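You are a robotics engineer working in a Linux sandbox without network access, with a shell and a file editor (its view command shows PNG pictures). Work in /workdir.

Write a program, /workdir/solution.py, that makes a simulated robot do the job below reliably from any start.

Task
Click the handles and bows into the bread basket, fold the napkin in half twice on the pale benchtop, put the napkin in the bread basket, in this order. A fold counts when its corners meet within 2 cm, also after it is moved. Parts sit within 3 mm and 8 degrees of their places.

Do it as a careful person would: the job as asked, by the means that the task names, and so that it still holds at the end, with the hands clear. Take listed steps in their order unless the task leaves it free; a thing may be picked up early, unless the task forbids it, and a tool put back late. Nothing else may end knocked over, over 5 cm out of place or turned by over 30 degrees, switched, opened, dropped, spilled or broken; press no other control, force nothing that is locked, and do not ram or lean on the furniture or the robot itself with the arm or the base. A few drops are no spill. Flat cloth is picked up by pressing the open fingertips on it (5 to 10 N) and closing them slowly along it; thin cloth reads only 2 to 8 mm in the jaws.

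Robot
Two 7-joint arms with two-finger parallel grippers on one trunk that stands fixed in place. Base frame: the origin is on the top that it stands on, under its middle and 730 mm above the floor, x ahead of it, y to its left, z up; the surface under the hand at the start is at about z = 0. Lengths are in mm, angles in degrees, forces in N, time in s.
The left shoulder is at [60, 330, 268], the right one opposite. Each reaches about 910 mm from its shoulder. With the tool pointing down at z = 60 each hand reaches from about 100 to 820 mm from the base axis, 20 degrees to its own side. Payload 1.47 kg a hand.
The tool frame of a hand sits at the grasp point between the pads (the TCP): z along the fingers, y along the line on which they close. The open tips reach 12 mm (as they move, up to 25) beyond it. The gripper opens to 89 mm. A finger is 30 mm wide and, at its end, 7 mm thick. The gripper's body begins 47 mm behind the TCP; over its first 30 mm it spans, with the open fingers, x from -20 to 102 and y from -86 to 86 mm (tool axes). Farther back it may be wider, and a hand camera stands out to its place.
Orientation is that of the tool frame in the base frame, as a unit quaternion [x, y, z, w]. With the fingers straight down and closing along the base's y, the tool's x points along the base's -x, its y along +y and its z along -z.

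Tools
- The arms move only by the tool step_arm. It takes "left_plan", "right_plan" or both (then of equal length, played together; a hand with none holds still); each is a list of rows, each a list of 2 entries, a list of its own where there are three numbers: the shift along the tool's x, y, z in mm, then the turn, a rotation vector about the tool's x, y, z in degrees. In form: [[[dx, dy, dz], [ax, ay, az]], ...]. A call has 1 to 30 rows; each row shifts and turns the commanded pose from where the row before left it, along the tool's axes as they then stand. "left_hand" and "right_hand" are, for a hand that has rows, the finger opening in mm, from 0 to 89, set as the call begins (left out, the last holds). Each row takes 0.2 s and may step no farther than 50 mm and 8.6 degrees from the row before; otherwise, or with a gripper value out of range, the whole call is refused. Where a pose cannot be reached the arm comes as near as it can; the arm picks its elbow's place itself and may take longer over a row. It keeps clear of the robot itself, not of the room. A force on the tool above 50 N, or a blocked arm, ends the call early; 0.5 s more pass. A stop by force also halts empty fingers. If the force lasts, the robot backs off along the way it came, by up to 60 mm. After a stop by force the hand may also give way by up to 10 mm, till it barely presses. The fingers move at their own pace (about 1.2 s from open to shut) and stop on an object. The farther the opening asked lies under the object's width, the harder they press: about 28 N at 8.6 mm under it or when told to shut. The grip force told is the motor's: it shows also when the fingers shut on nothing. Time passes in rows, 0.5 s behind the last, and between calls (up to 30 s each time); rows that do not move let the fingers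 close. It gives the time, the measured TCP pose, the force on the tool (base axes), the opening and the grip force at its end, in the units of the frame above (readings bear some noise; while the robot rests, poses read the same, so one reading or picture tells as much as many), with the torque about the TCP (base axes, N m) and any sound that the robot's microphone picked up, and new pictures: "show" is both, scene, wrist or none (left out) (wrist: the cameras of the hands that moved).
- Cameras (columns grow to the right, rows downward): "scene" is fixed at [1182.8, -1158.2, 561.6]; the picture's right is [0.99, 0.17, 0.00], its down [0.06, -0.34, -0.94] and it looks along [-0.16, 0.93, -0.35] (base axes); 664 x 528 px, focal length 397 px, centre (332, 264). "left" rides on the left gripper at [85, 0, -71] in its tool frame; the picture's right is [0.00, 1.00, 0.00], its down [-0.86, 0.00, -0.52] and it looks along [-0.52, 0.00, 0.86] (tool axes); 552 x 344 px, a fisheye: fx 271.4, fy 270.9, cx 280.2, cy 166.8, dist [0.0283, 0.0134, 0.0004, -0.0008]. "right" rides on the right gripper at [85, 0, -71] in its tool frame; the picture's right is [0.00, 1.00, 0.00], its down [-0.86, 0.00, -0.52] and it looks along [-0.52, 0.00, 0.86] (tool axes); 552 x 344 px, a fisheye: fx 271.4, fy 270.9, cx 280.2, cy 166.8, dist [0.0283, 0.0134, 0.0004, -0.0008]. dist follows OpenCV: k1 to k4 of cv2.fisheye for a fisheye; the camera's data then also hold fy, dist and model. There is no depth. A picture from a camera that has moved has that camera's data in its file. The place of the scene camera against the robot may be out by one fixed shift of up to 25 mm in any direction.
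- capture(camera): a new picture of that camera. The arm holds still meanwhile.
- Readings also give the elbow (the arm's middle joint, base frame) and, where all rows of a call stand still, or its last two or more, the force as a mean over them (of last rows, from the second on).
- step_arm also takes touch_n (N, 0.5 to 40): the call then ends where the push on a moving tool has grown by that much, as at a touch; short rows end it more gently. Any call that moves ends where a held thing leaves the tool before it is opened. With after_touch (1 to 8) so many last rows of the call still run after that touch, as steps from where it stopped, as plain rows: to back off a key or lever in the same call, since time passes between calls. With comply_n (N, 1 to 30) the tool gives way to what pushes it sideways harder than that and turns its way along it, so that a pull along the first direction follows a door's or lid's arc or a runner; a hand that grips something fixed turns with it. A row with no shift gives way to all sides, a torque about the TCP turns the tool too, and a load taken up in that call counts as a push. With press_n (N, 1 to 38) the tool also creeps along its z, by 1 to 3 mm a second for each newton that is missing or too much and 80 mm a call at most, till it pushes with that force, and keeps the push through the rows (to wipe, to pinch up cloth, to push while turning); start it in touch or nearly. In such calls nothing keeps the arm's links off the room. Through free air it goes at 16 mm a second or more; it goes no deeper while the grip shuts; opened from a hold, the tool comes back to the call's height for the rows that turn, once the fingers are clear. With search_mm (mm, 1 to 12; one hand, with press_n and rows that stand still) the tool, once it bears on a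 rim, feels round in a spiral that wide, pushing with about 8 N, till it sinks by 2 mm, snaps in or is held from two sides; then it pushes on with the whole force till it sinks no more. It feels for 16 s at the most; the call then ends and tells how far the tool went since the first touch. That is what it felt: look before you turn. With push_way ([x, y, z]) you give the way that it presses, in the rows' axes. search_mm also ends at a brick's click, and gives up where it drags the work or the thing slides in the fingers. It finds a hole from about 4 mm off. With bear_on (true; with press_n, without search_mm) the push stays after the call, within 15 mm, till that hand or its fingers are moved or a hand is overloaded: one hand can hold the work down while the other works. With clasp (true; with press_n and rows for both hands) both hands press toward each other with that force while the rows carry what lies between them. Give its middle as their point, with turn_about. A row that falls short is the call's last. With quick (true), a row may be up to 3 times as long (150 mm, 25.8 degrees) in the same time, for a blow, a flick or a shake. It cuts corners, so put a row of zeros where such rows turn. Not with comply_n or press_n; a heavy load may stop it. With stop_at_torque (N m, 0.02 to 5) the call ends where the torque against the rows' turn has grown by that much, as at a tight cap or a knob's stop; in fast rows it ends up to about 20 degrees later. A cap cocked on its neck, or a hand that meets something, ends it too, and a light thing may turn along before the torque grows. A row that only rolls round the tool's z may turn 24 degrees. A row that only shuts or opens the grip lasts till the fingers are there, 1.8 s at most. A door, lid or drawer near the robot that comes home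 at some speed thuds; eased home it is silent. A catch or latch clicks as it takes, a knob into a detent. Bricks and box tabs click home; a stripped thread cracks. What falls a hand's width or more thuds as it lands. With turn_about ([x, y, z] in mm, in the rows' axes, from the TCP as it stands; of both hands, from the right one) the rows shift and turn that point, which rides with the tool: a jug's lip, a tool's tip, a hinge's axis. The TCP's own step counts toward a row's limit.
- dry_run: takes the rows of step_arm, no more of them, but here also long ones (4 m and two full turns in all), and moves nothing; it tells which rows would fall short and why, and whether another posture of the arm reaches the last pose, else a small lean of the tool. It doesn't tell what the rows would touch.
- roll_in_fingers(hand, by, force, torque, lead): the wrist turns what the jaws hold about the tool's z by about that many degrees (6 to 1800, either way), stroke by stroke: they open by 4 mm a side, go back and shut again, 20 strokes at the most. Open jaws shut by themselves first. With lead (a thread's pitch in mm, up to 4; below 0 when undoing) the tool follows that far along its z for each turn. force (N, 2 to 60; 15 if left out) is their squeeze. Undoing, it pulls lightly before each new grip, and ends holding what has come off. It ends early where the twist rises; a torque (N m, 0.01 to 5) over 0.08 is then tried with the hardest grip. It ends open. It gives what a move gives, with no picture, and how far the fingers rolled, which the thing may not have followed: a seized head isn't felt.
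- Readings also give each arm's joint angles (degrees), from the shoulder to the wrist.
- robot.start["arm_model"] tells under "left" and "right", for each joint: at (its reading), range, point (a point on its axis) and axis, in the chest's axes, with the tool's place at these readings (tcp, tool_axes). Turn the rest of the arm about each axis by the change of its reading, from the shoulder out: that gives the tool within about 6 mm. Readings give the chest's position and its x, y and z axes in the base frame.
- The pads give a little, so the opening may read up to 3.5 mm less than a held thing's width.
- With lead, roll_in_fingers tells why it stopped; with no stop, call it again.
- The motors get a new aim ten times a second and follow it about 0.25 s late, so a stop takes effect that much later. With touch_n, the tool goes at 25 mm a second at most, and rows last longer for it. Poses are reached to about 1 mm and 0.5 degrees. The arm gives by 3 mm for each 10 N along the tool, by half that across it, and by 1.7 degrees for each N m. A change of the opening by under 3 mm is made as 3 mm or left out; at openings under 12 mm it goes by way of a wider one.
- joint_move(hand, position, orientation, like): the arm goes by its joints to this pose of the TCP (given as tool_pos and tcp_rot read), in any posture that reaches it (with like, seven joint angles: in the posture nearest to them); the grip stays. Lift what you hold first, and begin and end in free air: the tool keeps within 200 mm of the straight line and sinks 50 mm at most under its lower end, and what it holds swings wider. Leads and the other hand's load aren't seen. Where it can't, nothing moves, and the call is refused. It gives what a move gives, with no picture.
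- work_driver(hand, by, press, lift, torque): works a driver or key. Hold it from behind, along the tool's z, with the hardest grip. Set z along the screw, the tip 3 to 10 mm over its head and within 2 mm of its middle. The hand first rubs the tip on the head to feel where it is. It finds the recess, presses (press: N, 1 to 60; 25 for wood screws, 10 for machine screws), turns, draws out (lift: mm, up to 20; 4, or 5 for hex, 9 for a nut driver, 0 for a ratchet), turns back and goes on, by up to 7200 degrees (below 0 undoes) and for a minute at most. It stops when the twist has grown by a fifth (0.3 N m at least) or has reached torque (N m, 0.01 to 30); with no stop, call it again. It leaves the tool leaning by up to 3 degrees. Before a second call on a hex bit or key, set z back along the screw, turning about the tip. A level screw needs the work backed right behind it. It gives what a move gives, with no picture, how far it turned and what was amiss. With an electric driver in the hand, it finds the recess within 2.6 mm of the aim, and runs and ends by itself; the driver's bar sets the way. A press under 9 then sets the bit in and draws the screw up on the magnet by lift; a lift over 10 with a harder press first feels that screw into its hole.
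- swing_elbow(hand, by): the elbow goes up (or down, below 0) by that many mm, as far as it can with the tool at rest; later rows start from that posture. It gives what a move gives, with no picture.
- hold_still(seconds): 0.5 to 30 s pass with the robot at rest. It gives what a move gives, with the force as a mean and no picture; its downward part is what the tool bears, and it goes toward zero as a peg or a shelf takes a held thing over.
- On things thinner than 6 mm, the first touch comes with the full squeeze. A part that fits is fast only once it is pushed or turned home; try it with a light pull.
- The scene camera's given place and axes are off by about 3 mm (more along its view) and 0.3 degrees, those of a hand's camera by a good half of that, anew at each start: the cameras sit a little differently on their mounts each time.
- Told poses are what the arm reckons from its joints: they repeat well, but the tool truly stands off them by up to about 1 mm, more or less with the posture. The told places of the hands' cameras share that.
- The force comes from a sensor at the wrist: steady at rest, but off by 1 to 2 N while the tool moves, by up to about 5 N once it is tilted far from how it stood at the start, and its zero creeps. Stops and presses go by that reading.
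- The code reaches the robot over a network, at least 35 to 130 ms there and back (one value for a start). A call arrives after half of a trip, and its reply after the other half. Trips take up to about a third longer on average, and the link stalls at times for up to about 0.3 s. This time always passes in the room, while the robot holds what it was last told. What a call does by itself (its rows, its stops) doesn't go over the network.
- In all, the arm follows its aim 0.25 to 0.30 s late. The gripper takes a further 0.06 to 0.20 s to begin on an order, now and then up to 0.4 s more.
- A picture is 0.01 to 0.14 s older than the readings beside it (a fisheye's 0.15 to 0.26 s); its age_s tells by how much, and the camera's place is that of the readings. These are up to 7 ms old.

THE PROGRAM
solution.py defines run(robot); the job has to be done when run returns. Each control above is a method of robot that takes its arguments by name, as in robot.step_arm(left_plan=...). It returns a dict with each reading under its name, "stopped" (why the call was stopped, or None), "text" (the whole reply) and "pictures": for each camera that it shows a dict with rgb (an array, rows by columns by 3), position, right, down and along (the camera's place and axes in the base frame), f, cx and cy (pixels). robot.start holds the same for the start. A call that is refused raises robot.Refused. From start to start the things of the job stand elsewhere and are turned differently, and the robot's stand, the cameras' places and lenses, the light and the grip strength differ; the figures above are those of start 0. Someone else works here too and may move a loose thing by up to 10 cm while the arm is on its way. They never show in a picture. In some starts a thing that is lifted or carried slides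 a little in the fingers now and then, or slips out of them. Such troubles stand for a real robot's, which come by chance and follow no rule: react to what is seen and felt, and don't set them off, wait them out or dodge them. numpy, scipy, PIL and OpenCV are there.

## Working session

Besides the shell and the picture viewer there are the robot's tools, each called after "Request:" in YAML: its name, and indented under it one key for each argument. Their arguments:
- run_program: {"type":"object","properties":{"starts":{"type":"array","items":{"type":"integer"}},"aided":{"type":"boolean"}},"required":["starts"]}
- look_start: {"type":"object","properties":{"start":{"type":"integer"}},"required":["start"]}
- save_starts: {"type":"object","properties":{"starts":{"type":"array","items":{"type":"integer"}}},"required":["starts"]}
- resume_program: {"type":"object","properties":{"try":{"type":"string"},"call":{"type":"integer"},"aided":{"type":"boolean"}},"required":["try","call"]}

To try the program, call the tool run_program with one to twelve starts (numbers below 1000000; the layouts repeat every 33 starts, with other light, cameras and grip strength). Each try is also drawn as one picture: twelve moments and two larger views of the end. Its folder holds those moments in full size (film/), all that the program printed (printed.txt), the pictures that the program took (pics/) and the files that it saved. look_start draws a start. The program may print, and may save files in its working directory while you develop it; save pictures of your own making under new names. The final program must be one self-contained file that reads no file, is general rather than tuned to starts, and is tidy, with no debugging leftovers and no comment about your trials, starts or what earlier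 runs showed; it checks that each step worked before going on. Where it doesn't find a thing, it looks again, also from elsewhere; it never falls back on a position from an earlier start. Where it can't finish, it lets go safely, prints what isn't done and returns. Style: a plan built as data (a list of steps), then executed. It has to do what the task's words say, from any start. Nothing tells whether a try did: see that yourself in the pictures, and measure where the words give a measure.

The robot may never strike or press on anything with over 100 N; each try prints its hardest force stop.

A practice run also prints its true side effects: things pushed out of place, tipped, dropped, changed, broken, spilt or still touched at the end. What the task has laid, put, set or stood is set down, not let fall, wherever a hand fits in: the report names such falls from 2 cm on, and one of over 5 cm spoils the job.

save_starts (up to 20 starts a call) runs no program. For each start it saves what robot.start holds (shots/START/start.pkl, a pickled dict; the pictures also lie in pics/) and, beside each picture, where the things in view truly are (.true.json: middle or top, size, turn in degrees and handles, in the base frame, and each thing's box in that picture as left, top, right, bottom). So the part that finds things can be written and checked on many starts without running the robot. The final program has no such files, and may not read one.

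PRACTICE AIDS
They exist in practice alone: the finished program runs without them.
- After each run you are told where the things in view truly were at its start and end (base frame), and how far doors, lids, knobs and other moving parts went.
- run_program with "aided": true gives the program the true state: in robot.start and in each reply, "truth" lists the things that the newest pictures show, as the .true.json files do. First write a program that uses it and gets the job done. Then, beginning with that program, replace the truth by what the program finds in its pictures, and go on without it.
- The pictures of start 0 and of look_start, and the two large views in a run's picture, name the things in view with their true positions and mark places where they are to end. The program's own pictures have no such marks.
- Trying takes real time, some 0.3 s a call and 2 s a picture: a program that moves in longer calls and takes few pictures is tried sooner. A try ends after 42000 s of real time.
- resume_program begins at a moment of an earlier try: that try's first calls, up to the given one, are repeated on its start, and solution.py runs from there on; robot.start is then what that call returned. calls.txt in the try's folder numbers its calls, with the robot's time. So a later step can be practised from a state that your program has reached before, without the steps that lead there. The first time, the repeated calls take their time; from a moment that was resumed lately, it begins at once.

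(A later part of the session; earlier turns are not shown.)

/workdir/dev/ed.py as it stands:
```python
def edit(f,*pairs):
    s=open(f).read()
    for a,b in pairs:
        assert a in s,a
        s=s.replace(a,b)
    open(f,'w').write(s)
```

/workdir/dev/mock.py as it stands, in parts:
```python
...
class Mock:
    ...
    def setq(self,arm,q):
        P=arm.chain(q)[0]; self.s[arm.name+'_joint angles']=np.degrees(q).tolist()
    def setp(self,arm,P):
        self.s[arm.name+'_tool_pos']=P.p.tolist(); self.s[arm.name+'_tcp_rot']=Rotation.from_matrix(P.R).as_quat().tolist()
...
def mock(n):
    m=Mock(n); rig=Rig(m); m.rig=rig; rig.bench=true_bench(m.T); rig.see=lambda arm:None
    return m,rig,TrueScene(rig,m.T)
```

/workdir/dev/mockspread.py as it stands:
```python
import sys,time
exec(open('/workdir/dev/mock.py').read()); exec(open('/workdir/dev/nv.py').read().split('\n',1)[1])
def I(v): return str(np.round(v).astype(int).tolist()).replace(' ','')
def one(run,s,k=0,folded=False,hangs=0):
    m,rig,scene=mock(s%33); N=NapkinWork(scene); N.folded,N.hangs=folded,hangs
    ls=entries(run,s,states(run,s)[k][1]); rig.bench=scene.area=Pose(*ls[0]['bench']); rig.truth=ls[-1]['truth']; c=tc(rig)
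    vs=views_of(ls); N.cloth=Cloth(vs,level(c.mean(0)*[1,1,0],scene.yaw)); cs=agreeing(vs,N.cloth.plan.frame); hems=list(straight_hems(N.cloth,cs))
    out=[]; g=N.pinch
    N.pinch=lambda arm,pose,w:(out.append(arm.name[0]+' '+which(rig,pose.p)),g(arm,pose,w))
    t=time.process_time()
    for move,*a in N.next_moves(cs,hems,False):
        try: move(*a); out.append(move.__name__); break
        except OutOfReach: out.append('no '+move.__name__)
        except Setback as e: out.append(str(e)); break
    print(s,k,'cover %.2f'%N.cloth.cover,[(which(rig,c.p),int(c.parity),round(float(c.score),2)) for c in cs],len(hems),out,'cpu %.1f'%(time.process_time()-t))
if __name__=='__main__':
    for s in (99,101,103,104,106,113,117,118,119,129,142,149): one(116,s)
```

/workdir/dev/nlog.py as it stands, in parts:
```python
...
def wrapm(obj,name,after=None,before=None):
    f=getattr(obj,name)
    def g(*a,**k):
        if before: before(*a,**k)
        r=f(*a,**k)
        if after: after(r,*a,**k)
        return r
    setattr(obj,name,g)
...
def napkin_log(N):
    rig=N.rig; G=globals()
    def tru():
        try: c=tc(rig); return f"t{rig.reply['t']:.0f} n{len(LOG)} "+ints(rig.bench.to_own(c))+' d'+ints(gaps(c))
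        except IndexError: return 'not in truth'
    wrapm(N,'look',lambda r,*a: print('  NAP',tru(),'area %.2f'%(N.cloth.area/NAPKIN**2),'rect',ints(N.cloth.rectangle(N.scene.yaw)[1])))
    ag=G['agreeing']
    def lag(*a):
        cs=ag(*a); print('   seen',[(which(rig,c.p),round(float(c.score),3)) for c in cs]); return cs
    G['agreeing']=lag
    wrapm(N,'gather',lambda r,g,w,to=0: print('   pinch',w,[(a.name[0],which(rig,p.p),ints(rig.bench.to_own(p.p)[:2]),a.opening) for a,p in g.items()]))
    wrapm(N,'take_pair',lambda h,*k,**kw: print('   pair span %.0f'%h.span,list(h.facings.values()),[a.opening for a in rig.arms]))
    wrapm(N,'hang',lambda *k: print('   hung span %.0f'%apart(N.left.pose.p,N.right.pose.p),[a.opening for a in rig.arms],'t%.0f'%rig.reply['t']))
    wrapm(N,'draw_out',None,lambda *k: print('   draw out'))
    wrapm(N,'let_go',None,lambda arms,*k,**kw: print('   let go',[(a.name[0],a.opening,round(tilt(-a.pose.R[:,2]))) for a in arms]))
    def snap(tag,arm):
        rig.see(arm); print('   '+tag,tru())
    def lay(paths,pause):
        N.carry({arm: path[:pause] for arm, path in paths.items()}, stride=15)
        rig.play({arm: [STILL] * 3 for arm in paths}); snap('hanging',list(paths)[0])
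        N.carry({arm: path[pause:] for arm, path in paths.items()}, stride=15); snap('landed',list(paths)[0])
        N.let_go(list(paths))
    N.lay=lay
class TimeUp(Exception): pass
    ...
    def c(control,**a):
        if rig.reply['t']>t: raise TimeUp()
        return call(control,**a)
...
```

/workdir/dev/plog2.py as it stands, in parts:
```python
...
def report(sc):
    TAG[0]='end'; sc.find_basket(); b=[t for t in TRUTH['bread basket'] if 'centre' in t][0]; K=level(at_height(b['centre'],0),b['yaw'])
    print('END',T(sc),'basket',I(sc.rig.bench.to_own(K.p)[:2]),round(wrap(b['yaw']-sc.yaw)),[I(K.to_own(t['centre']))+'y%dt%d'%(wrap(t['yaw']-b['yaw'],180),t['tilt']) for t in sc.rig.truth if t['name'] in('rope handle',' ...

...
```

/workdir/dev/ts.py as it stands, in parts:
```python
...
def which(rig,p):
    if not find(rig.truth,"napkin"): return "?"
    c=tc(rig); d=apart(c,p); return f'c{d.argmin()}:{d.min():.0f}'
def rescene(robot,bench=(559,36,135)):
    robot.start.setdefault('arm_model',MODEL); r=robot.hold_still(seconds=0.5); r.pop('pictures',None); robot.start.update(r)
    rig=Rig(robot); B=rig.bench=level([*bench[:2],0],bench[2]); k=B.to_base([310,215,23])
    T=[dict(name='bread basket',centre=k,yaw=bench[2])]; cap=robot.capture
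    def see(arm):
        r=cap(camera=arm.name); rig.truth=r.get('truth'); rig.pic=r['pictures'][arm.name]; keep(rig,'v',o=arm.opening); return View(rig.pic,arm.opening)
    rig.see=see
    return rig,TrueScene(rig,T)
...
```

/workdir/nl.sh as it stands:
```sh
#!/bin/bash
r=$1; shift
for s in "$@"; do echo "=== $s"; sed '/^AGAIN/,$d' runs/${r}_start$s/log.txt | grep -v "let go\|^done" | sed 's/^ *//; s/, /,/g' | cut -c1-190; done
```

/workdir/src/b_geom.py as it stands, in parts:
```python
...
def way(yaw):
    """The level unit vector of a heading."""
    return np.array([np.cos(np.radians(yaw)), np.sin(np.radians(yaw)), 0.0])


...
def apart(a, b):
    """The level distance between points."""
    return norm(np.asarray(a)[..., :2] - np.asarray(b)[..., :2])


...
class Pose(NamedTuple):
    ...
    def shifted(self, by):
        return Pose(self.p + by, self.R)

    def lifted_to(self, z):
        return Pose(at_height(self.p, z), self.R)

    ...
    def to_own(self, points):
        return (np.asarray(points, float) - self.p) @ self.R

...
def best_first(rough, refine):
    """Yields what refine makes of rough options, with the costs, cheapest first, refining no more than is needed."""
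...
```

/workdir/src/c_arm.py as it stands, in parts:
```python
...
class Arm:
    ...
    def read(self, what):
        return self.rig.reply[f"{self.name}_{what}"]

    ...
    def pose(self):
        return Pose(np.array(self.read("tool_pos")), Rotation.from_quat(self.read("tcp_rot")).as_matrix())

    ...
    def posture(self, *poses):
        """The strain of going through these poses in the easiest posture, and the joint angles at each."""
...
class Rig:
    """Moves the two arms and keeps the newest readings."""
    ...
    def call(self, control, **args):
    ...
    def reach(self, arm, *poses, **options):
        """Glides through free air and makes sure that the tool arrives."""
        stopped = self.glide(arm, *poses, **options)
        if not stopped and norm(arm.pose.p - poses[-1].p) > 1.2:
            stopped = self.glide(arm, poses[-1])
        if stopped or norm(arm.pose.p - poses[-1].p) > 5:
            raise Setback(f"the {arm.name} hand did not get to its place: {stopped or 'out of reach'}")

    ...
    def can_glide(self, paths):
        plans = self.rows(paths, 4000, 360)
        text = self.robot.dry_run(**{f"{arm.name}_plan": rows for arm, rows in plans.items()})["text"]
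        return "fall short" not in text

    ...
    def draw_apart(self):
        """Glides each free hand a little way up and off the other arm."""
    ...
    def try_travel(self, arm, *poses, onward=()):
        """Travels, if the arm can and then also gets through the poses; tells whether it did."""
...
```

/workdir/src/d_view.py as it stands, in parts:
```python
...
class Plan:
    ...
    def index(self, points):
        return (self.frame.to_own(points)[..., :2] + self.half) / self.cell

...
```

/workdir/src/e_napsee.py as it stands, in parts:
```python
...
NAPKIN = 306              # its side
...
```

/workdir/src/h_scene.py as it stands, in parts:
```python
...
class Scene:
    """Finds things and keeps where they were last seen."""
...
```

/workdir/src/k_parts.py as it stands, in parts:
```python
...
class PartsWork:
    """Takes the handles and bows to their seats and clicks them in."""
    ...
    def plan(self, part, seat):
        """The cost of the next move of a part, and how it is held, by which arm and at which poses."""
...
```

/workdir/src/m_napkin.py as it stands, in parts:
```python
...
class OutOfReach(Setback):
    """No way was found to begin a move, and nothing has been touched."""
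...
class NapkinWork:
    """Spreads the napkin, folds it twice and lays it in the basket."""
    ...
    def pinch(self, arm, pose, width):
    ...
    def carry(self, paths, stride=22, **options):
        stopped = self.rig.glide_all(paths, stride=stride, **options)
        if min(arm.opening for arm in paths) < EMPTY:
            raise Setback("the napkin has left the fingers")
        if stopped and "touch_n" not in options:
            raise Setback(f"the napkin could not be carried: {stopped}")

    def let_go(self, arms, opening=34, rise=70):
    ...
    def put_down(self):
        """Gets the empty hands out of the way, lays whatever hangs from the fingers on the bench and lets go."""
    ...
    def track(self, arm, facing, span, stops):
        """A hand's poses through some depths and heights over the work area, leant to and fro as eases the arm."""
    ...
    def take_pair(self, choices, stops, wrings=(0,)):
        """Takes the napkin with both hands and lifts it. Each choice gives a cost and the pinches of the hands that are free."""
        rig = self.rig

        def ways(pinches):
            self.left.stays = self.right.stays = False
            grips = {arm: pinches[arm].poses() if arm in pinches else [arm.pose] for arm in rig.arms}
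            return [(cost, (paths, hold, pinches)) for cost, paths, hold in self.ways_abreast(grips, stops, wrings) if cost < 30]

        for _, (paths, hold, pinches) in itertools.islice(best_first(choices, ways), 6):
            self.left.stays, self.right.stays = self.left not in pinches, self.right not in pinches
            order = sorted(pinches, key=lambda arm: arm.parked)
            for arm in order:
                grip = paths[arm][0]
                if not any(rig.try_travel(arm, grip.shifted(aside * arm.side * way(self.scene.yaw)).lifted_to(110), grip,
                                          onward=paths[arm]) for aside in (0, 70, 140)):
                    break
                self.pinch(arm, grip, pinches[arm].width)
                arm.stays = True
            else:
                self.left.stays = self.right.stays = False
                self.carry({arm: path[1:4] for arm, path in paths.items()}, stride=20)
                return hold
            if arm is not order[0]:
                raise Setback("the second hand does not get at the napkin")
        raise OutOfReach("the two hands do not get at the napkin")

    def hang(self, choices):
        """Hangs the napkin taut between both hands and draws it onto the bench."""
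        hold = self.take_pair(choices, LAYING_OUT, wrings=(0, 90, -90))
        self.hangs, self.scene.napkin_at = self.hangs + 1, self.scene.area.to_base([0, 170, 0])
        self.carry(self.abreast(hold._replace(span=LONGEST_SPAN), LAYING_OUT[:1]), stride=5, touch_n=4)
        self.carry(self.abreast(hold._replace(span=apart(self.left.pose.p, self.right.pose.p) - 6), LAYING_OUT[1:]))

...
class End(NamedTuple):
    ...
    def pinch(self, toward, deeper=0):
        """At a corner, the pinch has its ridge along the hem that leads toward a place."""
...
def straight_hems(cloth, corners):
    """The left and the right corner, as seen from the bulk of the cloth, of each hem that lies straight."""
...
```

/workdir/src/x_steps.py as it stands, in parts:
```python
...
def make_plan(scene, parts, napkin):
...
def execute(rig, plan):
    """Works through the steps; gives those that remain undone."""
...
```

View /workdir/v/starts.png

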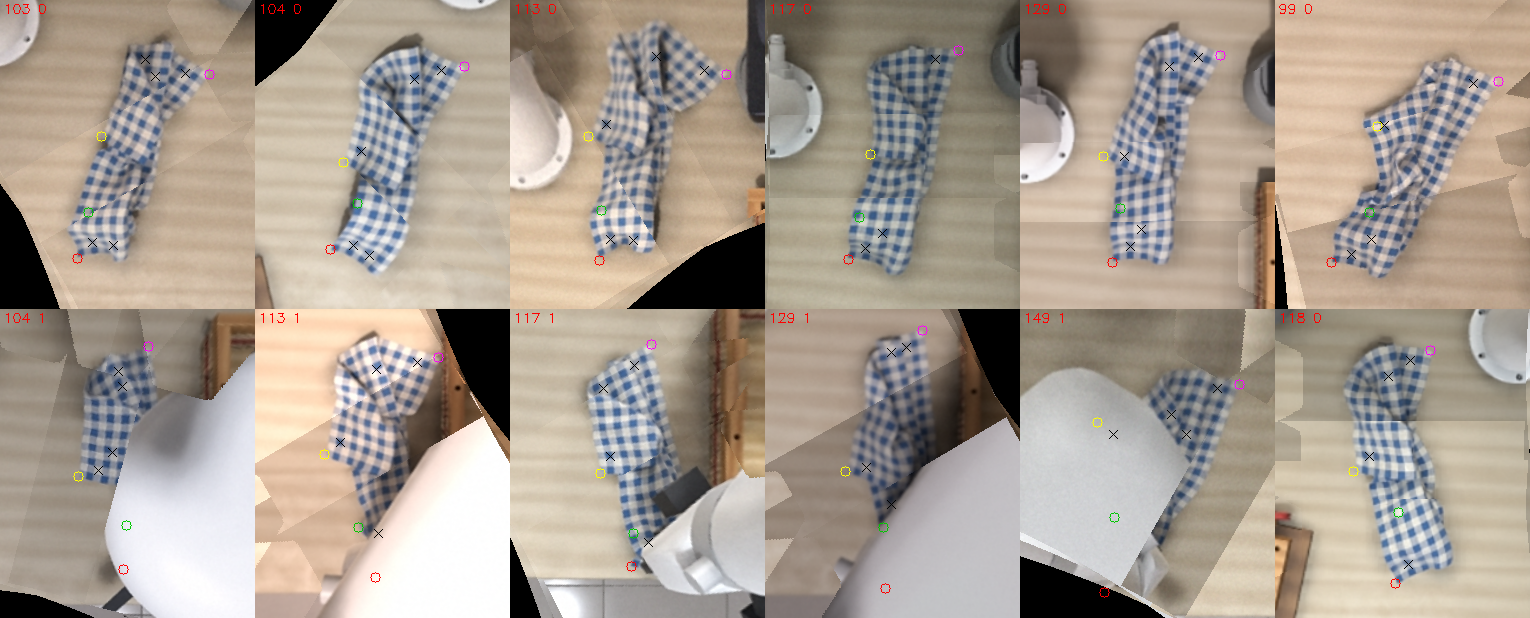

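```bash
cd /workdir && cat dev/p4.py sh.sh sum.sh; sed -n 1,140p src/k_parts.py
```

```text
@logged
def run(robot):
    rig=Rig(robot); sc=Scene(rig); TAG[0]='survey'; sc.survey(); W=PartsWork(sc)
    left=execute(rig,parts_steps(W)); report(sc)
#!/bin/bash
# sh.sh run start [from] [n] : compact log
grep -v "^    approach l-\?[0-9]* short -\?[0-3]\.[0-9] t[6-9]\|^cpu" /workdir/runs/$1_start$2/log.txt | sed 's/; the commanded pose is now the measured one//; s/setback (click in the \([a-z]*\) \([a-z]\)[a-z]*)/SB \1 \2/; s/done: click in the/DONE/; s/ basket \[.*//' | uniq -c | sed 's/^ *1 //' | tail -n +${3:-1} | head -${4:-200} | cut -c1-${5:-135}
#!/bin/bash
# sum.sh run : short summary of parts logs
for d in /workdir/runs/$1_*; do echo "== $(basename $d) $(grep -c '^done' $d/log.txt) done"; grep -v '^done\|^cpu' $d/log.txt | grep "${2:-setback\|EXC\|!!\|END}" | cut -c1-${3:-200}; done
# ---------------------------------------------------------------- handling the handles and bows

MOST_LEAN = 63            # of the hand
MOST_SKEW = 3.5           # of a bow against the rim
SIDE_GRIP = Pose(np.array([0, 18, 12]), pointing(-90, 40))      # the hand, in the frame of a part that it takes up from its side
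TIP_FACE = np.array([(x, y, tip_depth(0)) for x in range(-15, 16) for y in range(-7, 8)])      # of the shut fingers
SPOTS = np.mgrid[-14:14.1:0.5, -10:10.1:0.5].reshape(2, -1).T   # where holes may be, along and across the rim, against their seen place


def lying(kind, p, yaw, roll):
    """The pose of a part that lies on the bench."""
    R = turn([0, 0, yaw]) @ turn([roll, 0, 0])
    return Pose(at_height(p, 1.5 - (kind.shape @ R[2]).min()), R)


def both_ways(pose):
    """A part's pose and the one that looks the same."""
    return [pose, turned(pose, [0, 0, 180])]


def sinkage(grip, pose):
    """How much too low the hand is at a pose to keep off the bench, open or shut on a part."""
    points = np.vstack([hand_points(grip.opening), hand_points(grip.width)])
    return (np.where(points[:, 2] > 0, 0.5, 10) - pose.to_base(points)[:, 2]).max()


def awkwardness(grip, pose, boxes):
    """The cost of the hand's lean at a pose; endless where it would touch something, open or shut on a part."""
    lean = tilt(-pose.R[:, 2])
    if lean > MOST_LEAN or sinkage(grip, pose) > 0 or min(room(pose, opening, boxes) for opening in (grip.opening, grip.width)) < 1.2:
        return np.inf
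    return (lean / 35) ** 2


def put_pose(grip, held, target, boxes):
    """The cost and the pose with which a hand brings a part to a target, or as close above it as the bench lets it."""
    pose = target.carrying(held.inverse())
    drop = max(0, sinkage(grip, pose) + 0.1)
    pose = pose.shifted(drop * UP)
    return (drop / 5) ** 2 + awkwardness(grip, pose, boxes) if drop < 14 else np.inf, pose


def grip_poses(grip, part):
    """The poses in which a hand can close on a part, with costs that rise as less of it lies squarely on the pads."""
    frames = [(part.R @ R, cost) for R, cost in grip.turns]
    first = frames[0][0]
    line = first[:, 0]
    askew = [(at_height(line, 0), FIRM)] + [(turn([0, 0, angle]) @ line, FIRM + 2) for angle in (20, -20)]
    frames += [(bending(line, other) @ first, cost) for other, cost in askew if len(grip.turns) == 1 and unit(other) @ line < 0.99]
    tips = hand_points(grip.width)[:30]
    for (frame, more), flip, roll in itertools.product(frames, (0, 180), range(-grip.most_roll, grip.most_roll + 1, 10)):
        R = frame @ turn([0, 0, flip]) @ turn([roll, 0, 0]) @ pointing(90)
        across, _, along = (grip.face @ part.R.T @ R).T
        for aside, back in grip.holds if tilt(-R[:, 2]) < MOST_LEAN else ():
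            share = np.mean((np.abs(across + aside) < 14) & (along < back - 1))
            pose = Pose(part.to_base(grip.point) - R @ [aside, 0, tip_depth(grip.width) - back], R)
            if share > 0.25 and part.to_own(pose.to_base(tips))[:, 2].max() < grip.under:
                yield more + 2 / share - 2 + (aside / 13) ** 4, pose


class PartsWork:
    """Takes the handles and bows to their seats and clicks them in."""

    def __init__(self, scene):
        self.scene, self.rig = scene, scene.rig
        self.arm = self.kind = self.grip = None      # the hand that holds a part, and how
        self.held = None                             # the part's pose in its tool frame
        self.firm = False                            # whether that grip is meant for the seat
        self.laid = []                               # where a part was last let go
        self.failed = []                             # the arms and poses with which a move went wrong or was in vain
        self.misses = 0                              # of handles in the rack
        self.slants = []                             # of the present part against the fingers, each time that it was laid down again

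    # ---- planning

    def strain(self, arm, pose, back=UP):
        """The cost of coming up to a pose; it is higher where that has gone wrong before."""
        start = pose.shifted(20 * back)
        failures = sum(one is arm and norm(other.p - pose.p) < 20 and norm(turn_of(other.R.T @ pose.R)) < 15 for one, other in self.failed)
        return arm.strain(start.lifted_to(LOW_TRAVEL_Z), start, pose) + 4 * failures if failures < 2 else np.inf

    def ways(self, grip, part, seat):
        """The costs of taking a part to its seat, or to some place on the bench; with the hand's poses on the way."""
        seated = [(0, target, self.rig.boxes) for target in both_ways(self.scene.basket.carrying(seat.place))]
        laid = [(8 + cost, target, ()) for roll, cost in seat.kind.rests.items() for target in both_ways(lying(seat.kind, part.p, 0, roll))]
        best = {}
        for cost, pose in cheapest(grip_poses(grip, part)):
            held = pose.inverse().carrying(part)
            lean = awkwardness(grip, pose, self.rig.boxes) + sum(6 * (abs(slant - tilt(held.R[:, 2])) < 6) for slant in self.slants)
            for more, target, boxes in seated * int(cost < FIRM) + laid if np.isfinite(lean) else ():
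                key = pose.R.tobytes(), target.R.tobytes(), bool(boxes)
                if tilt(-target.R @ held.R[2]) < MOST_LEAN and cost + lean + more < best.get(key, [np.inf])[0]:
                    putting, put = put_pose(grip, held, target, boxes)
                    option = cost + lean + more + putting, [pose, put] if boxes else [pose]
                    best[key] = min(best.get(key, option), option, key=lambda option: option[0])
        return best.values()

    def plan(self, part, seat):
        """The cost of the next move of a part, and how it is held, by which arm and at which poses."""
        def with_arms(poses):
            return [(sum(map(self.strain, (arm, arm), poses, (-poses[0].R[:, 2], UP))), (arm, poses)) for arm in self.rig.arms]

        self.scene.mark(without=part)
        for more, grip in zip(itertools.count(0, 50), seat.kind.grips):
            for cost, (arm, poses) in best_first(self.ways(grip, part, seat), with_arms):
                return cost + more, grip, arm, poses
        return np.inf, None, None, None

    def put_pose(self, target):
        """The cost and the pose with which the hand brings the held part to a target."""
        rough = [put_pose(self.grip, self.held, pose, self.rig.boxes) for pose in both_ways(target)]
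        return next(best_first(rough, lambda pose: [(self.strain(self.arm, pose), pose)]), (np.inf, None))

    def seat_pose(self, seat):
        return self.put_pose(self.scene.basket.carrying(seat.place).shifted(2 * UP))[1] if self.firm else None

    def free_spots(self, *arms):
        """A few free places on the bench, well in from its edge, that suit some arms."""
        own = np.array([(u, depth, 0) for u in range(-520, 521, 40) for depth in range(120, 380, 40)])
        spots = self.rig.bench.to_base(own)
        free = np.min([box.distance(spots) for box in self.rig.boxes], 0)
        costs = sum((apart(spots, arm.base) / 100 - 4.7) ** 2 for arm in arms)
        costs += sum(np.maximum(0, 380 - apart(spots, arm.base)) / 30 for arm in self.rig.arms) ** 2
        costs += (np.maximum(0, 130 - free) / 30) ** 2 + (np.maximum(0, 220 - own[:, 1]) / 50) ** 2
        chosen = []
        for spot in spots[np.argsort(costs + 1000 * (free < 55))]:
            if len(chosen) < 4 and all(apart(spot, other) > 90 for other in chosen):
                chosen.append(spot)
        return chosen

    def stages(self, seat):
        """Yields places, with the hand's poses, at which to lay the held part so that it can best go on to its seat."""
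        kind, goals = seat.kind, both_ways(self.scene.basket.carrying(seat.place))
        taker = min(self.rig.arms, key=lambda arm: min(self.strain(arm, goal.carrying(SIDE_GRIP)) for goal in goals))

        def with_rests(place):
            return [(more + cost, (place[0], pose)) for roll, more in kind.rests.items()
                    for cost, pose in [self.put_pose(lying(kind, *place, roll))]]

        places = itertools.product(self.free_spots(self.arm, taker), range(0, 360, 30))
```

```bash
cd /workdir && grep -l "def report" dev/*.py; cat dev/p3.py 2>/dev/null | head -60; head -12 runs/107_start99/log.txt; tail -3 runs/107_start99/log.txt; tail -8 runs/107_start99/solution.py | head -3; grep -n "^def report" -A14 runs/107_start99/solution.py
```

```text
dev/p2.py
dev/plog2.py
@logged
def run(robot):
    rig=Rig(robot); sc=Scene(rig); TAG[0]='survey'; sc.survey(); W=PartsWork(sc); rng=np.random.default_rng(int(abs(robot.start['pictures']['left']['rgb'].astype(int).sum())))
    fetch=W.fetch_handle; n=[0]; k=rng.integers(1,3)
    def fetch_handle(seat):
        fetch(seat); n[0]+=1
        if n[0]==k:
            arm=W.arm; f=rng.choice([0,0.3,0.6,1.0]); p=sc.board.p*(1-f)+sc.basket.p*f
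            if f: rig.travel(arm,arm.easiest(at_height(p,220),heading(p-arm.base)))
            rig.wait(arm,2,opening=40); rig.wait(arm,1,opening=0); rig.losses=[at_height(arm.pose.p,0)]; print('DROP',f)
    W.fetch_handle=fetch_handle
    left=execute(parts_steps(W)); report(sc)head: cannot open 'runs/107_start99/log.txt' for reading: No such file or directory
tail: cannot open 'runs/107_start99/log.txt' for reading: No such file or directory
tail: cannot open 'runs/107_start99/solution.py' for reading: No such file or directory
grep: runs/107_start99/solution.py: No such file or directory
```

```bash
cd /workdir && cat dev/plog2.py; ls runs | grep ^107; d=$(ls -d runs/107_* | head -1); head -14 $d/log.txt | cut -c1-170; tail -3 $d/log.txt
```

```text
def lam(P): return tilt(-P.R[:,2])*np.sign(-P.R[2,0])
def after(cls,name,fn):
    old=getattr(cls,name)
    def new(self,*a,**k):
        TAG[0]=name; r=old(self,*a,**k)
        try: fn(self,r,*a,**k)
        except Exception as e: print('logerr',name,repr(e))
        return r
    setattr(cls,name,new)
def T(W): return '%.0f'%W.rig.reply['t']
def herr(h):
    ts=TRUTH.get('rope handle',[]); c=h.to_base([0,0,21.5]); t=min(ts,key=lambda t:norm(t['centre']-c))
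    return 't%.0f(%d) d%s y%.0f at%s'%(tilt(h.R[:,2]),t['tilt'],F(t['centre']-c),wrap(t['yaw']+90-heading(h.R[:,0]),180),I(t['centre']))
def gname(g): return [k for k in ('BY_TOP','BY_FOOT','BY_LOOPS','BY_STEM','BY_ROPE') if globals()[k] is g][0][3:].lower()
after(PartsWork,'take',lambda W,part,parts,seat:print(' ',T(W),'take',gname(W.grip),W.arm.name[0],'l%.0f'%lam(W.arm.pose),'hold',I([W.held.to_base(W.grip.point)[0],24-W.held.to_base(W.grip.point)[2]]),'o',W.arm.opening,berr(part) if W.kind is not HANDLE else herr(part) if W.grip is not BY_TOP else '','firm'*int(W.firm)))
_m=PartsWork.measure
def measure(W):
    h=W.held; TAG[0]='measure'; _m(W)
    try:
        if W.grip is BY_LOOPS: LOG[-1].update(prior=tuple(h),held=tuple(W.held)); print('   measure',F(W.held.p-h.p),berr(W.arm.pose.carrying(W.held)),'firm'*int(W.firm))
    except Exception as e: print('logerr measure',repr(e))
PartsWork.measure=measure
after(PartsWork,'approach',lambda W,r,arm,pose,back,**k:print('    approach l%.0f short %.1f'%(lam(pose),r),'t%.0f'%tilt(arm.pose.carrying(W.held).R[:,2]) if W.arm else '') if abs(r)>1.5 or 'beyond' in k else None)
after(PartsWork,'lay',lambda W,r,*st:print('   laid',W.laid and I(W.rig.bench.to_own(W.laid[0])[:2])))
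_f=PartsWork.feel_in
def feel_in(W,pose,seat):
    g=W.rig.glide; Z=[]; axes=(W.scene.basket.R@seat.place.R).T[:2]
    def glide(arm,*p,**k):
        r=g(arm,*p,**k)
        if k.get('touch_n')==4: Z.append(np.r_[axes@(arm.pose.p-pose.p),arm.pose.p[2]-pose.p[2]])
        return r
    W.rig.glide=glide
    try: return _f(W,pose,seat)
    finally:
        del W.rig.glide; OUT.setdefault('dabs',[]).append((seat.name,Z))
        try: print('   dabs',T(W),len(Z),' '.join(F(z) for z in Z[:2]+Z[2:][-3:]),'o',W.arm.opening,'basket',err('bread basket',W.scene.basket))
        except Exception as e: print('logerr dabs',repr(e))
PartsWork.feel_in=feel_in
after(PartsWork,'press',lambda W,r,arm,*p:print('   pressed',p[-1],T(W),W.rig.snapped,'dz %.1f'%(arm.pose.carrying(W.held).p[2]-46) if W.arm else 'z %.0f'%arm.pose.p[2]))
def tyaw(b):
    t=min(TRUTH['twine bow'],key=lambda t:apart(t['centre'],b.p)); return 'Y%d'%wrap(t['yaw']-[k for k in TRUTH['bread basket'] if 'centre' in k][0]['yaw'],180)
after(Scene,'look_at_bows',lambda S,r,place,d:print('   see',[berr(b)+' '+(tyaw(b) if place[2]>50 else '') for b in r]) if d!=200 or place[2]>50 else None)
after(PartsWork,'straighten',lambda W,r,b:print('   straightened',T(W)))
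after(Scene,'fallen_handle_near',lambda S,r,place,d,*a:print('   fallen',d,herr(r)) if d<300 else None)
_sw=Rig.swing_to
def swing_to(R,arm,pose,*o):
    try: _sw(R,arm,pose,*o)
    except Setback as e: print('   sw',e,np.degrees(arm.joints).round().tolist()); raise
Rig.swing_to=swing_to
def report(sc):
    TAG[0]='end'; sc.find_basket(); b=[t for t in TRUTH['bread basket'] if 'centre' in t][0]; K=level(at_height(b['centre'],0),b['yaw'])
    print('END',T(sc),'basket',I(sc.rig.bench.to_own(K.p)[:2]),round(wrap(b['yaw']-sc.yaw)),[I(K.to_own(t['centre']))+'y%dt%d'%(wrap(t['yaw']-b['yaw'],180),t['tilt']) for t in sc.rig.truth if t['name'] in('rope handle','twine bow')])

_c2=Rig.call; LIMIT=[1300]
def _lim(self,control,**a):
    if self.reply['t']>LIMIT[0]: LIMIT[0]=1e9; raise TimeoutError('limit')
    return _c2(self,control,**a)
Rig.call=_lim

_c3=Rig.call
def _ref(self,control,**a):
    try: return _c3(self,control,**a)
    except Setback as e: raise
Rig.call=_ref
107_start166
107_start172
107_start182
107_start185
107_start187
107_start194
107_start195
107_start197
  95 take top r l30 hold [0,13] o 9.2  firm
    approach l30 short -5.8 t0
   dabs 115 0  o 0.0 basket [0.9,-0.2]y-0.2
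setback (click in the left handle): the handle has slipped
  139 take top r l-22 hold [-1,11] o 12.8  firm
    approach l-22 short 10.8 t0
   dabs 266 38 [-0.2,-0.7,9.9] [0.7,1.0,9.4] [-3.0,1.7,3.2] [-2.4,2.0,9.4] [-3.0,2.9,3.0] o 12.0 basket [1.6,0.2]y-0.1
   pressed 25 270 False dz 2.6
    approach l-22 short 11.6 t0
   dabs 318 15 [-0.3,0.1,11.4] [2.1,-0.2,11.2] [-0.8,-1.3,10.5] [-2.8,-2.0,11.0] [-1.6,2.1,3.8] o 12.0 basket [1.6,0.2]y-0.1
    approach l14 short -5.7 
setback (click in the left handle): the left handle has not clicked
   fallen 230 t93(93) d[1.5,-0.1,1.8] y-1 at[106,112,12]
  409 take foot r l-3 hold [0,2] o 12.4 t93(93) d[1.5,-0.1,1.8] y-1 at[106,112,12] 
setback (click in the right handle): the fingers missed the handle
EXC TimeoutError('limit') [('run', 2186), ('execute', 2006), ('click_in', 1579), ('set_in', 1558), ('fetch_handle', 1539), ('find_fallen_handle', 1164), ('new', 2123), ('fallen_handle_near', 1150), ('look', 511), ('reach', 397), ('glide', 393), ('glide_all', 390), ('play', 384), ('_ref', 2180), ('_lim', 2174)]
cpu 163
```

```bash
cd /workdir && cat > dev/g6.py <<'EOF'
@logged
def run(robot):
    global N_
    rig=Rig(robot); sc=Scene(rig); W=PartsWork(sc); N=N_=NapkinWork(sc); napkin_log(N); plan=make_plan(sc,W,N); LIMIT[0]=900
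    try: execute(rig,plan[:6]); report(sc)
    except TimeoutError: print('PARTS TIMEOUT'); W.let_go()
    print('NAPKIN'); TAG[0]='v'; LIMIT[0]=rig.reply['t']+NAPTIME
    print('LEFT',[s.goal for s in execute(rig,plan[6:])])
NAPTIME=700
EOF
python3 - <<'EOF'
exec(open('/workdir/dev/ed.py').read())
edit('dev/nlog.py',("    wrapm(N,'draw_out',None,lambda *k: print('   draw out'))\n",
"    for nm in('draw_out','dangle','hang_by_hem','hang_by_pair','hang_on','put_down'): wrapm(N,nm,lambda *k,nm=nm: print('   ==',nm))\n"),
("print('   seen',[(which(rig,c.p),round(float(c.score),3)) for c in cs]); return cs","print('   seen',[(which(rig,c.p),round(float(c.score),2)) for c in cs],[round(apart(a.p,b.p)) for a,b in straight_hems(N.cloth,cs)]); return cs"))
open('nl.sh','w').write('''#!/bin/bash
r=$1; shift
for s in "$@"; do echo "=== $s"; sed -n '/^NAPKIN/,$p' runs/${r}_start$s/log.txt | grep -v "let go\\|^done\\|^NAPKIN" | sed "s/^ *//; s/, /,/g; s/'//g" | cut -c1-170; done
''')
EOF
./mk.sh dev/dbg.py dev/plog.py dev/plog2.py dev/ts.py dev/nlog.py dev/g6.py
cat > /tmp/t2.py <<'EOF'
src=open('/workdir/dev/mockspread.py').read().split("if __name__")[0]; exec(src)
# open, folded, stuck states
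for s,k,f,h in ((149,2,0,0),(149,3,0,0),(104,4,0,0),(104,10,0,0),(142,1,0,0),(142,2,0,0),(118,1,0,0),(119,1,0,0),(149,4,1,0),(149,5,1,0),(149,7,1,0),(118,3,0,1),(129,3,0,1),(113,2,0,3),(99,1,0,1),(103,2,0,1)): one(116,s,k,bool(f),h)
m,rig,scene=mock(30); N=NapkinWork(scene); L,R=rig.arms
for a in rig.arms:
    P=N.track(a,0,260,[(-25,350)])[0]; m.setp(a,P); m.setq(a,a.posture(P)[1][0])
m.s['left_opening']=0.0; m.s['right_opening']=2.0; N.put_down(); print([(a.parked,a.stays,I(rig.bench.to_own(a.pose.p))) for a in rig.arms]); rig.draw_apart(); print(I(rig.bench.to_own(R.pose.p)))
EOF
python3 /tmp/t2.py
```

```text
UNDEFINED N_ check 2456
UNDEFINED N_ check 2456
checked
149 2 cover 0.95 [('c1:4', 1, 0.97), ('c0:5', 0, 0.95)] 1 ['l c1:28', 'the second hand does not get at the napkin'] cpu 1.1
149 3 cover 0.93 [('c3:5', 1, 0.98), ('c2:3', 0, 0.98), ('c1:23', 1, 0.92)] 1 ['l c2:32', 'r c3:30', 'hang_by_hem'] cpu 0.4
104 4 cover 0.86 [('c3:4', 1, 0.97)] 0 ['no hang_by_hem', 'no dangle', 'l c3:26', 'r c0:54', 'hang_by_pair'] cpu 0.5
104 10 cover 0.88 [('c0:6', 0, 0.97), ('c1:3', 1, 0.96), ('c2:21', 0, 0.95)] 1 ['no hang_by_hem', 'no dangle', 'l c1:27', 'r c2:25', 'hang_by_pair'] cpu 0.4
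142 1 cover 0.88 [('c1:1', 1, 0.98), ('c0:32', 0, 0.95)] 0 ['no hang_by_hem', 'no dangle', 'l c1:29', 'r c0:25', 'hang_by_pair'] cpu 0.9
142 2 cover 0.89 [('c2:3', 0, 0.98), ('c3:28', 1, 0.95), ('c1:15', 0, 0.91)] 0 ['no hang_by_hem', 'no dangle', 'l c2:30', 'r c3:24', 'hang_by_pair'] cpu 0.4
118 1 cover 0.74 [('c2:1', 0, 0.98), ('c3:77', 0, 0.91)] 0 ['no hang_by_hem', 'no dangle', 'l c2:30', 'r c3:18', 'hang_by_pair'] cpu 1.2
119 1 cover 0.92 [('c2:1', 0, 0.99)] 0 ['no hang_by_hem', 'no dangle', 'l c3:49', 'r c2:31', 'hang_by_pair'] cpu 0.8
149 4 cover 0.54 [('c1:154', 1, 0.98), ('c3:3', 1, 0.97)] 0 ['r c0:61', 'dangle'] cpu 2.0
149 5 cover 0.28 [('c0:155', 0, 0.97), ('c2:217', 1, 0.96), ('c0:2', 1, 0.94), ('c2:147', 0, 0.93)] 0 ['r c1:108', 'dangle'] cpu 1.8
149 7 cover 0.26 [('c3:2', 1, 0.95), ('c1:153', 0, 0.91), ('c0:150', 1, 0.87)] 0 ['l c1:108', 'dangle'] cpu 0.9
118 3 cover 0.32 [('c3:2', 1, 0.96), ('c1:4', 1, 0.95)] 0 ['no hang_by_hem', 'r c3:64', 'dangle'] cpu 1.3
129 3 cover 0.35 [('c1:28', 1, 0.9)] 0 ['no hang_by_hem', 'l c2:33', 'dangle'] cpu 2.0
113 2 cover 0.44 [('c1:2', 1, 0.97), ('c3:2', 1, 0.97), ('c0:1', 0, 0.96)] 0 ['no hang_by_hem', 'l c1:64', 'dangle'] cpu 1.7
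99 1 cover 0.43 [('c3:5', 1, 0.98), ('c0:3', 0, 0.95)] 0 ['no hang_by_hem', 'no dangle', 'l c3:25', 'r c0:30', 'hang_by_pair'] cpu 0.4
103 2 cover 0.70 [('c1:86', 0, 0.91)] 0 ['no hang_by_hem', 'no dangle', 'l c1:60', 'r c3:98', 'hang_by_pair'] cpu 1.8
[(True, False, '[1120,257,280]'), (True, False, '[-664,208,280]')]
[-664,208,280]
```

```bash
cd /workdir && python3 - <<'EOF'
exec(open('/workdir/dev/ed.py').read())
s=open('src/m_napkin.py').read(); i=s.index("        for _, (paths, hold, pinches) in itertools.islice(best_first(choices, ways), 6):"); j=s.index("    def hang(self, choices):")
edit('src/m_napkin.py',(s[i:j],'''        def stand_over(arm, path):
            arm.stays = False
            arm.stays = any(rig.try_travel(arm, path[0].shifted(aside * arm.side * way(self.scene.yaw)).lifted_to(110), path[0].lifted_to(110),
                                           onward=path) for aside in (0, 70, 140))
            if arm.stays:
                rig.reach(arm, path[0].lifted_to(110))
            return arm.stays

        keepers = [arm.stays for arm in rig.arms]
        for _, (paths, hold, pinches) in itertools.islice(best_first(choices, ways), 6):
            for order in itertools.permutations(sorted(pinches, key=lambda arm: arm.parked)):
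                self.left.stays, self.right.stays = keepers
                if all(stand_over(arm, paths[arm]) for arm in order) and rig.can_glide({arm: path[:4] for arm, path in paths.items()}):
                    for arm in order:
                        self.pinch(arm, paths[arm][0], pinches[arm].width)
                    self.left.stays = self.right.stays = False
                    self.carry({arm: path[1:4] for arm, path in paths.items()}, stride=20)
                    return hold
        self.left.stays, self.right.stays = keepers
        raise OutOfReach("the two hands do not get at the napkin")

'''))
EOF
cat > /tmp/t3.py <<'EOF'
src=open('/workdir/dev/mockspread.py').read().split("if __name__")[0]; exec(src)
sw=Rig.swing_to
def s2(R,arm,pose,*o):
    try: sw(R,arm,pose,*o); print('  ok',arm.name,I(R.bench.to_own(pose.p)))
    except Setback as e: print('  ',e,I(R.bench.to_own(pose.p))); raise
Rig.swing_to=s2
one(116,149,2)
m,rig,scene=mock(30); N=NapkinWork(scene); L,R=rig.arms
for a in rig.arms:
    P=N.track(a,0,260,[(-25,350)])[0]; m.setp(a,P); m.setq(a,a.posture(P)[1][0])
m.s['left_opening']=0.0; m.s['right_opening']=2.0; rig.call('hold_still',seconds=1); N.put_down(); print([(a.parked,a.stays,I(rig.bench.to_own(a.pose.p))) for a in rig.arms]); rig.draw_apart(); print(I(rig.bench.to_own(R.pose.p)))
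EOF
python3 /tmp/t3.py
```

```text
  ok right [-1109,261,280]
  ok left [-146,77,190]
   the right arm finds no way to [180. 124. 190.] [-101,342,190]
   the right arm finds no way to [180.  54. 190.] [-171,342,190]
   the right arm finds no way to [180. -16. 190.] [-241,342,190]
  ok left [676,309,280]
  ok right [-101,342,190]
  ok left [-146,77,190]
149 2 cover 0.95 [('c1:4', 1, 0.97), ('c0:5', 0, 0.95)] 1 ['r c0:25', 'l c1:28', 'hang_by_hem'] cpu 1.3
  ok left [1120,257,280]
   MOCK unreachable right [-96. 202. 106.]
   MOCK unreachable right [-95. 205. 102.]
   MOCK unreachable right [-95. 208.  98.]
   MOCK unreachable right [-94. 212.  94.]
   MOCK unreachable right [-94. 215.  90.]
   MOCK unreachable right [-92. 227.  75.]
   MOCK unreachable right [-91. 231.  71.]
   MOCK unreachable right [-91. 234.  68.]
   MOCK unreachable right [-90. 237.  64.]
   MOCK unreachable right [-90. 240.  60.]
   MOCK unreachable right [-90. 240.  60.]
   MOCK unreachable right [-90. 240.  60.]
   MOCK unreachable right [-90. 240.  60.]
   MOCK unreachable right [-90. 240.  78.]
   MOCK unreachable right [-90. 240.  95.]
[(True, False, '[1120,257,280]'), (False, False, '[-90,240,130]')]
[-182,148,190]
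```

```bash
cd /workdir && python3 dev/mockspread.py | cut -c1-12,90-220; python3 dev/mocknap.py 0 4 14 17 18 20 | grep -v "ok cpu"; ./mk.sh dev/dbg.py dev/plog.py dev/plog2.py dev/ts.py dev/nlog.py dev/g6.py
```

```text
99 0 cover 0_hem', 'no dangle', 'l c1:35', 'r c3:9', 'hang_by_pair'] cpu 0.6
101 0 cover _hem', 'no dangle', 'l c0:30', 'r c3:30', 'hang_by_pair'] cpu 1.9
103 0 cover  0.82)] 0 ['no hang_by_hem', 'no dangle', 'no hang_by_pair', 'l c0:50', 'draw_out'] cpu 0.2
104 0 cover 89)] 0 ['no hang_by_hem', 'no dangle', 'no hang_by_pair', 'l c0:51', 'draw_out'] cpu 2.1
106 0 cover hem', 'no dangle', 'l c0:29', 'r c3:27', 'hang_by_pair'] cpu 1.6
113 0 cover .87)] 0 ['no hang_by_hem', 'no dangle', 'no hang_by_pair', 'l c0:51', 'draw_out'] cpu 0.7
117 0 cover  'no hang_by_pair', 'l c1:37', 'draw_out'] cpu 0.4
118 0 cover _hem', 'no dangle', 'l c0:30', 'r c3:29', 'hang_by_pair'] cpu 1.6
119 0 cover  'l c3:26', 'r c0:28', 'hang_by_pair'] cpu 1.0
129 0 cover hem', 'no dangle', 'no hang_by_pair', 'l c1:39', 'draw_out'] cpu 1.3
142 0 cover _hem', 'no dangle', 'l c0:30', 'r c3:27', 'hang_by_pair'] cpu 1.7
149 0 cover _hem', 'no dangle', 'l c0:31', 'r c3:27', 'hang_by_pair'] cpu 2.5
layout 0
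layout 4
layout 14
layout 17
layout 18
layout 20
UNDEFINED N_ check 2459
UNDEFINED N_ check 2459
checked
```

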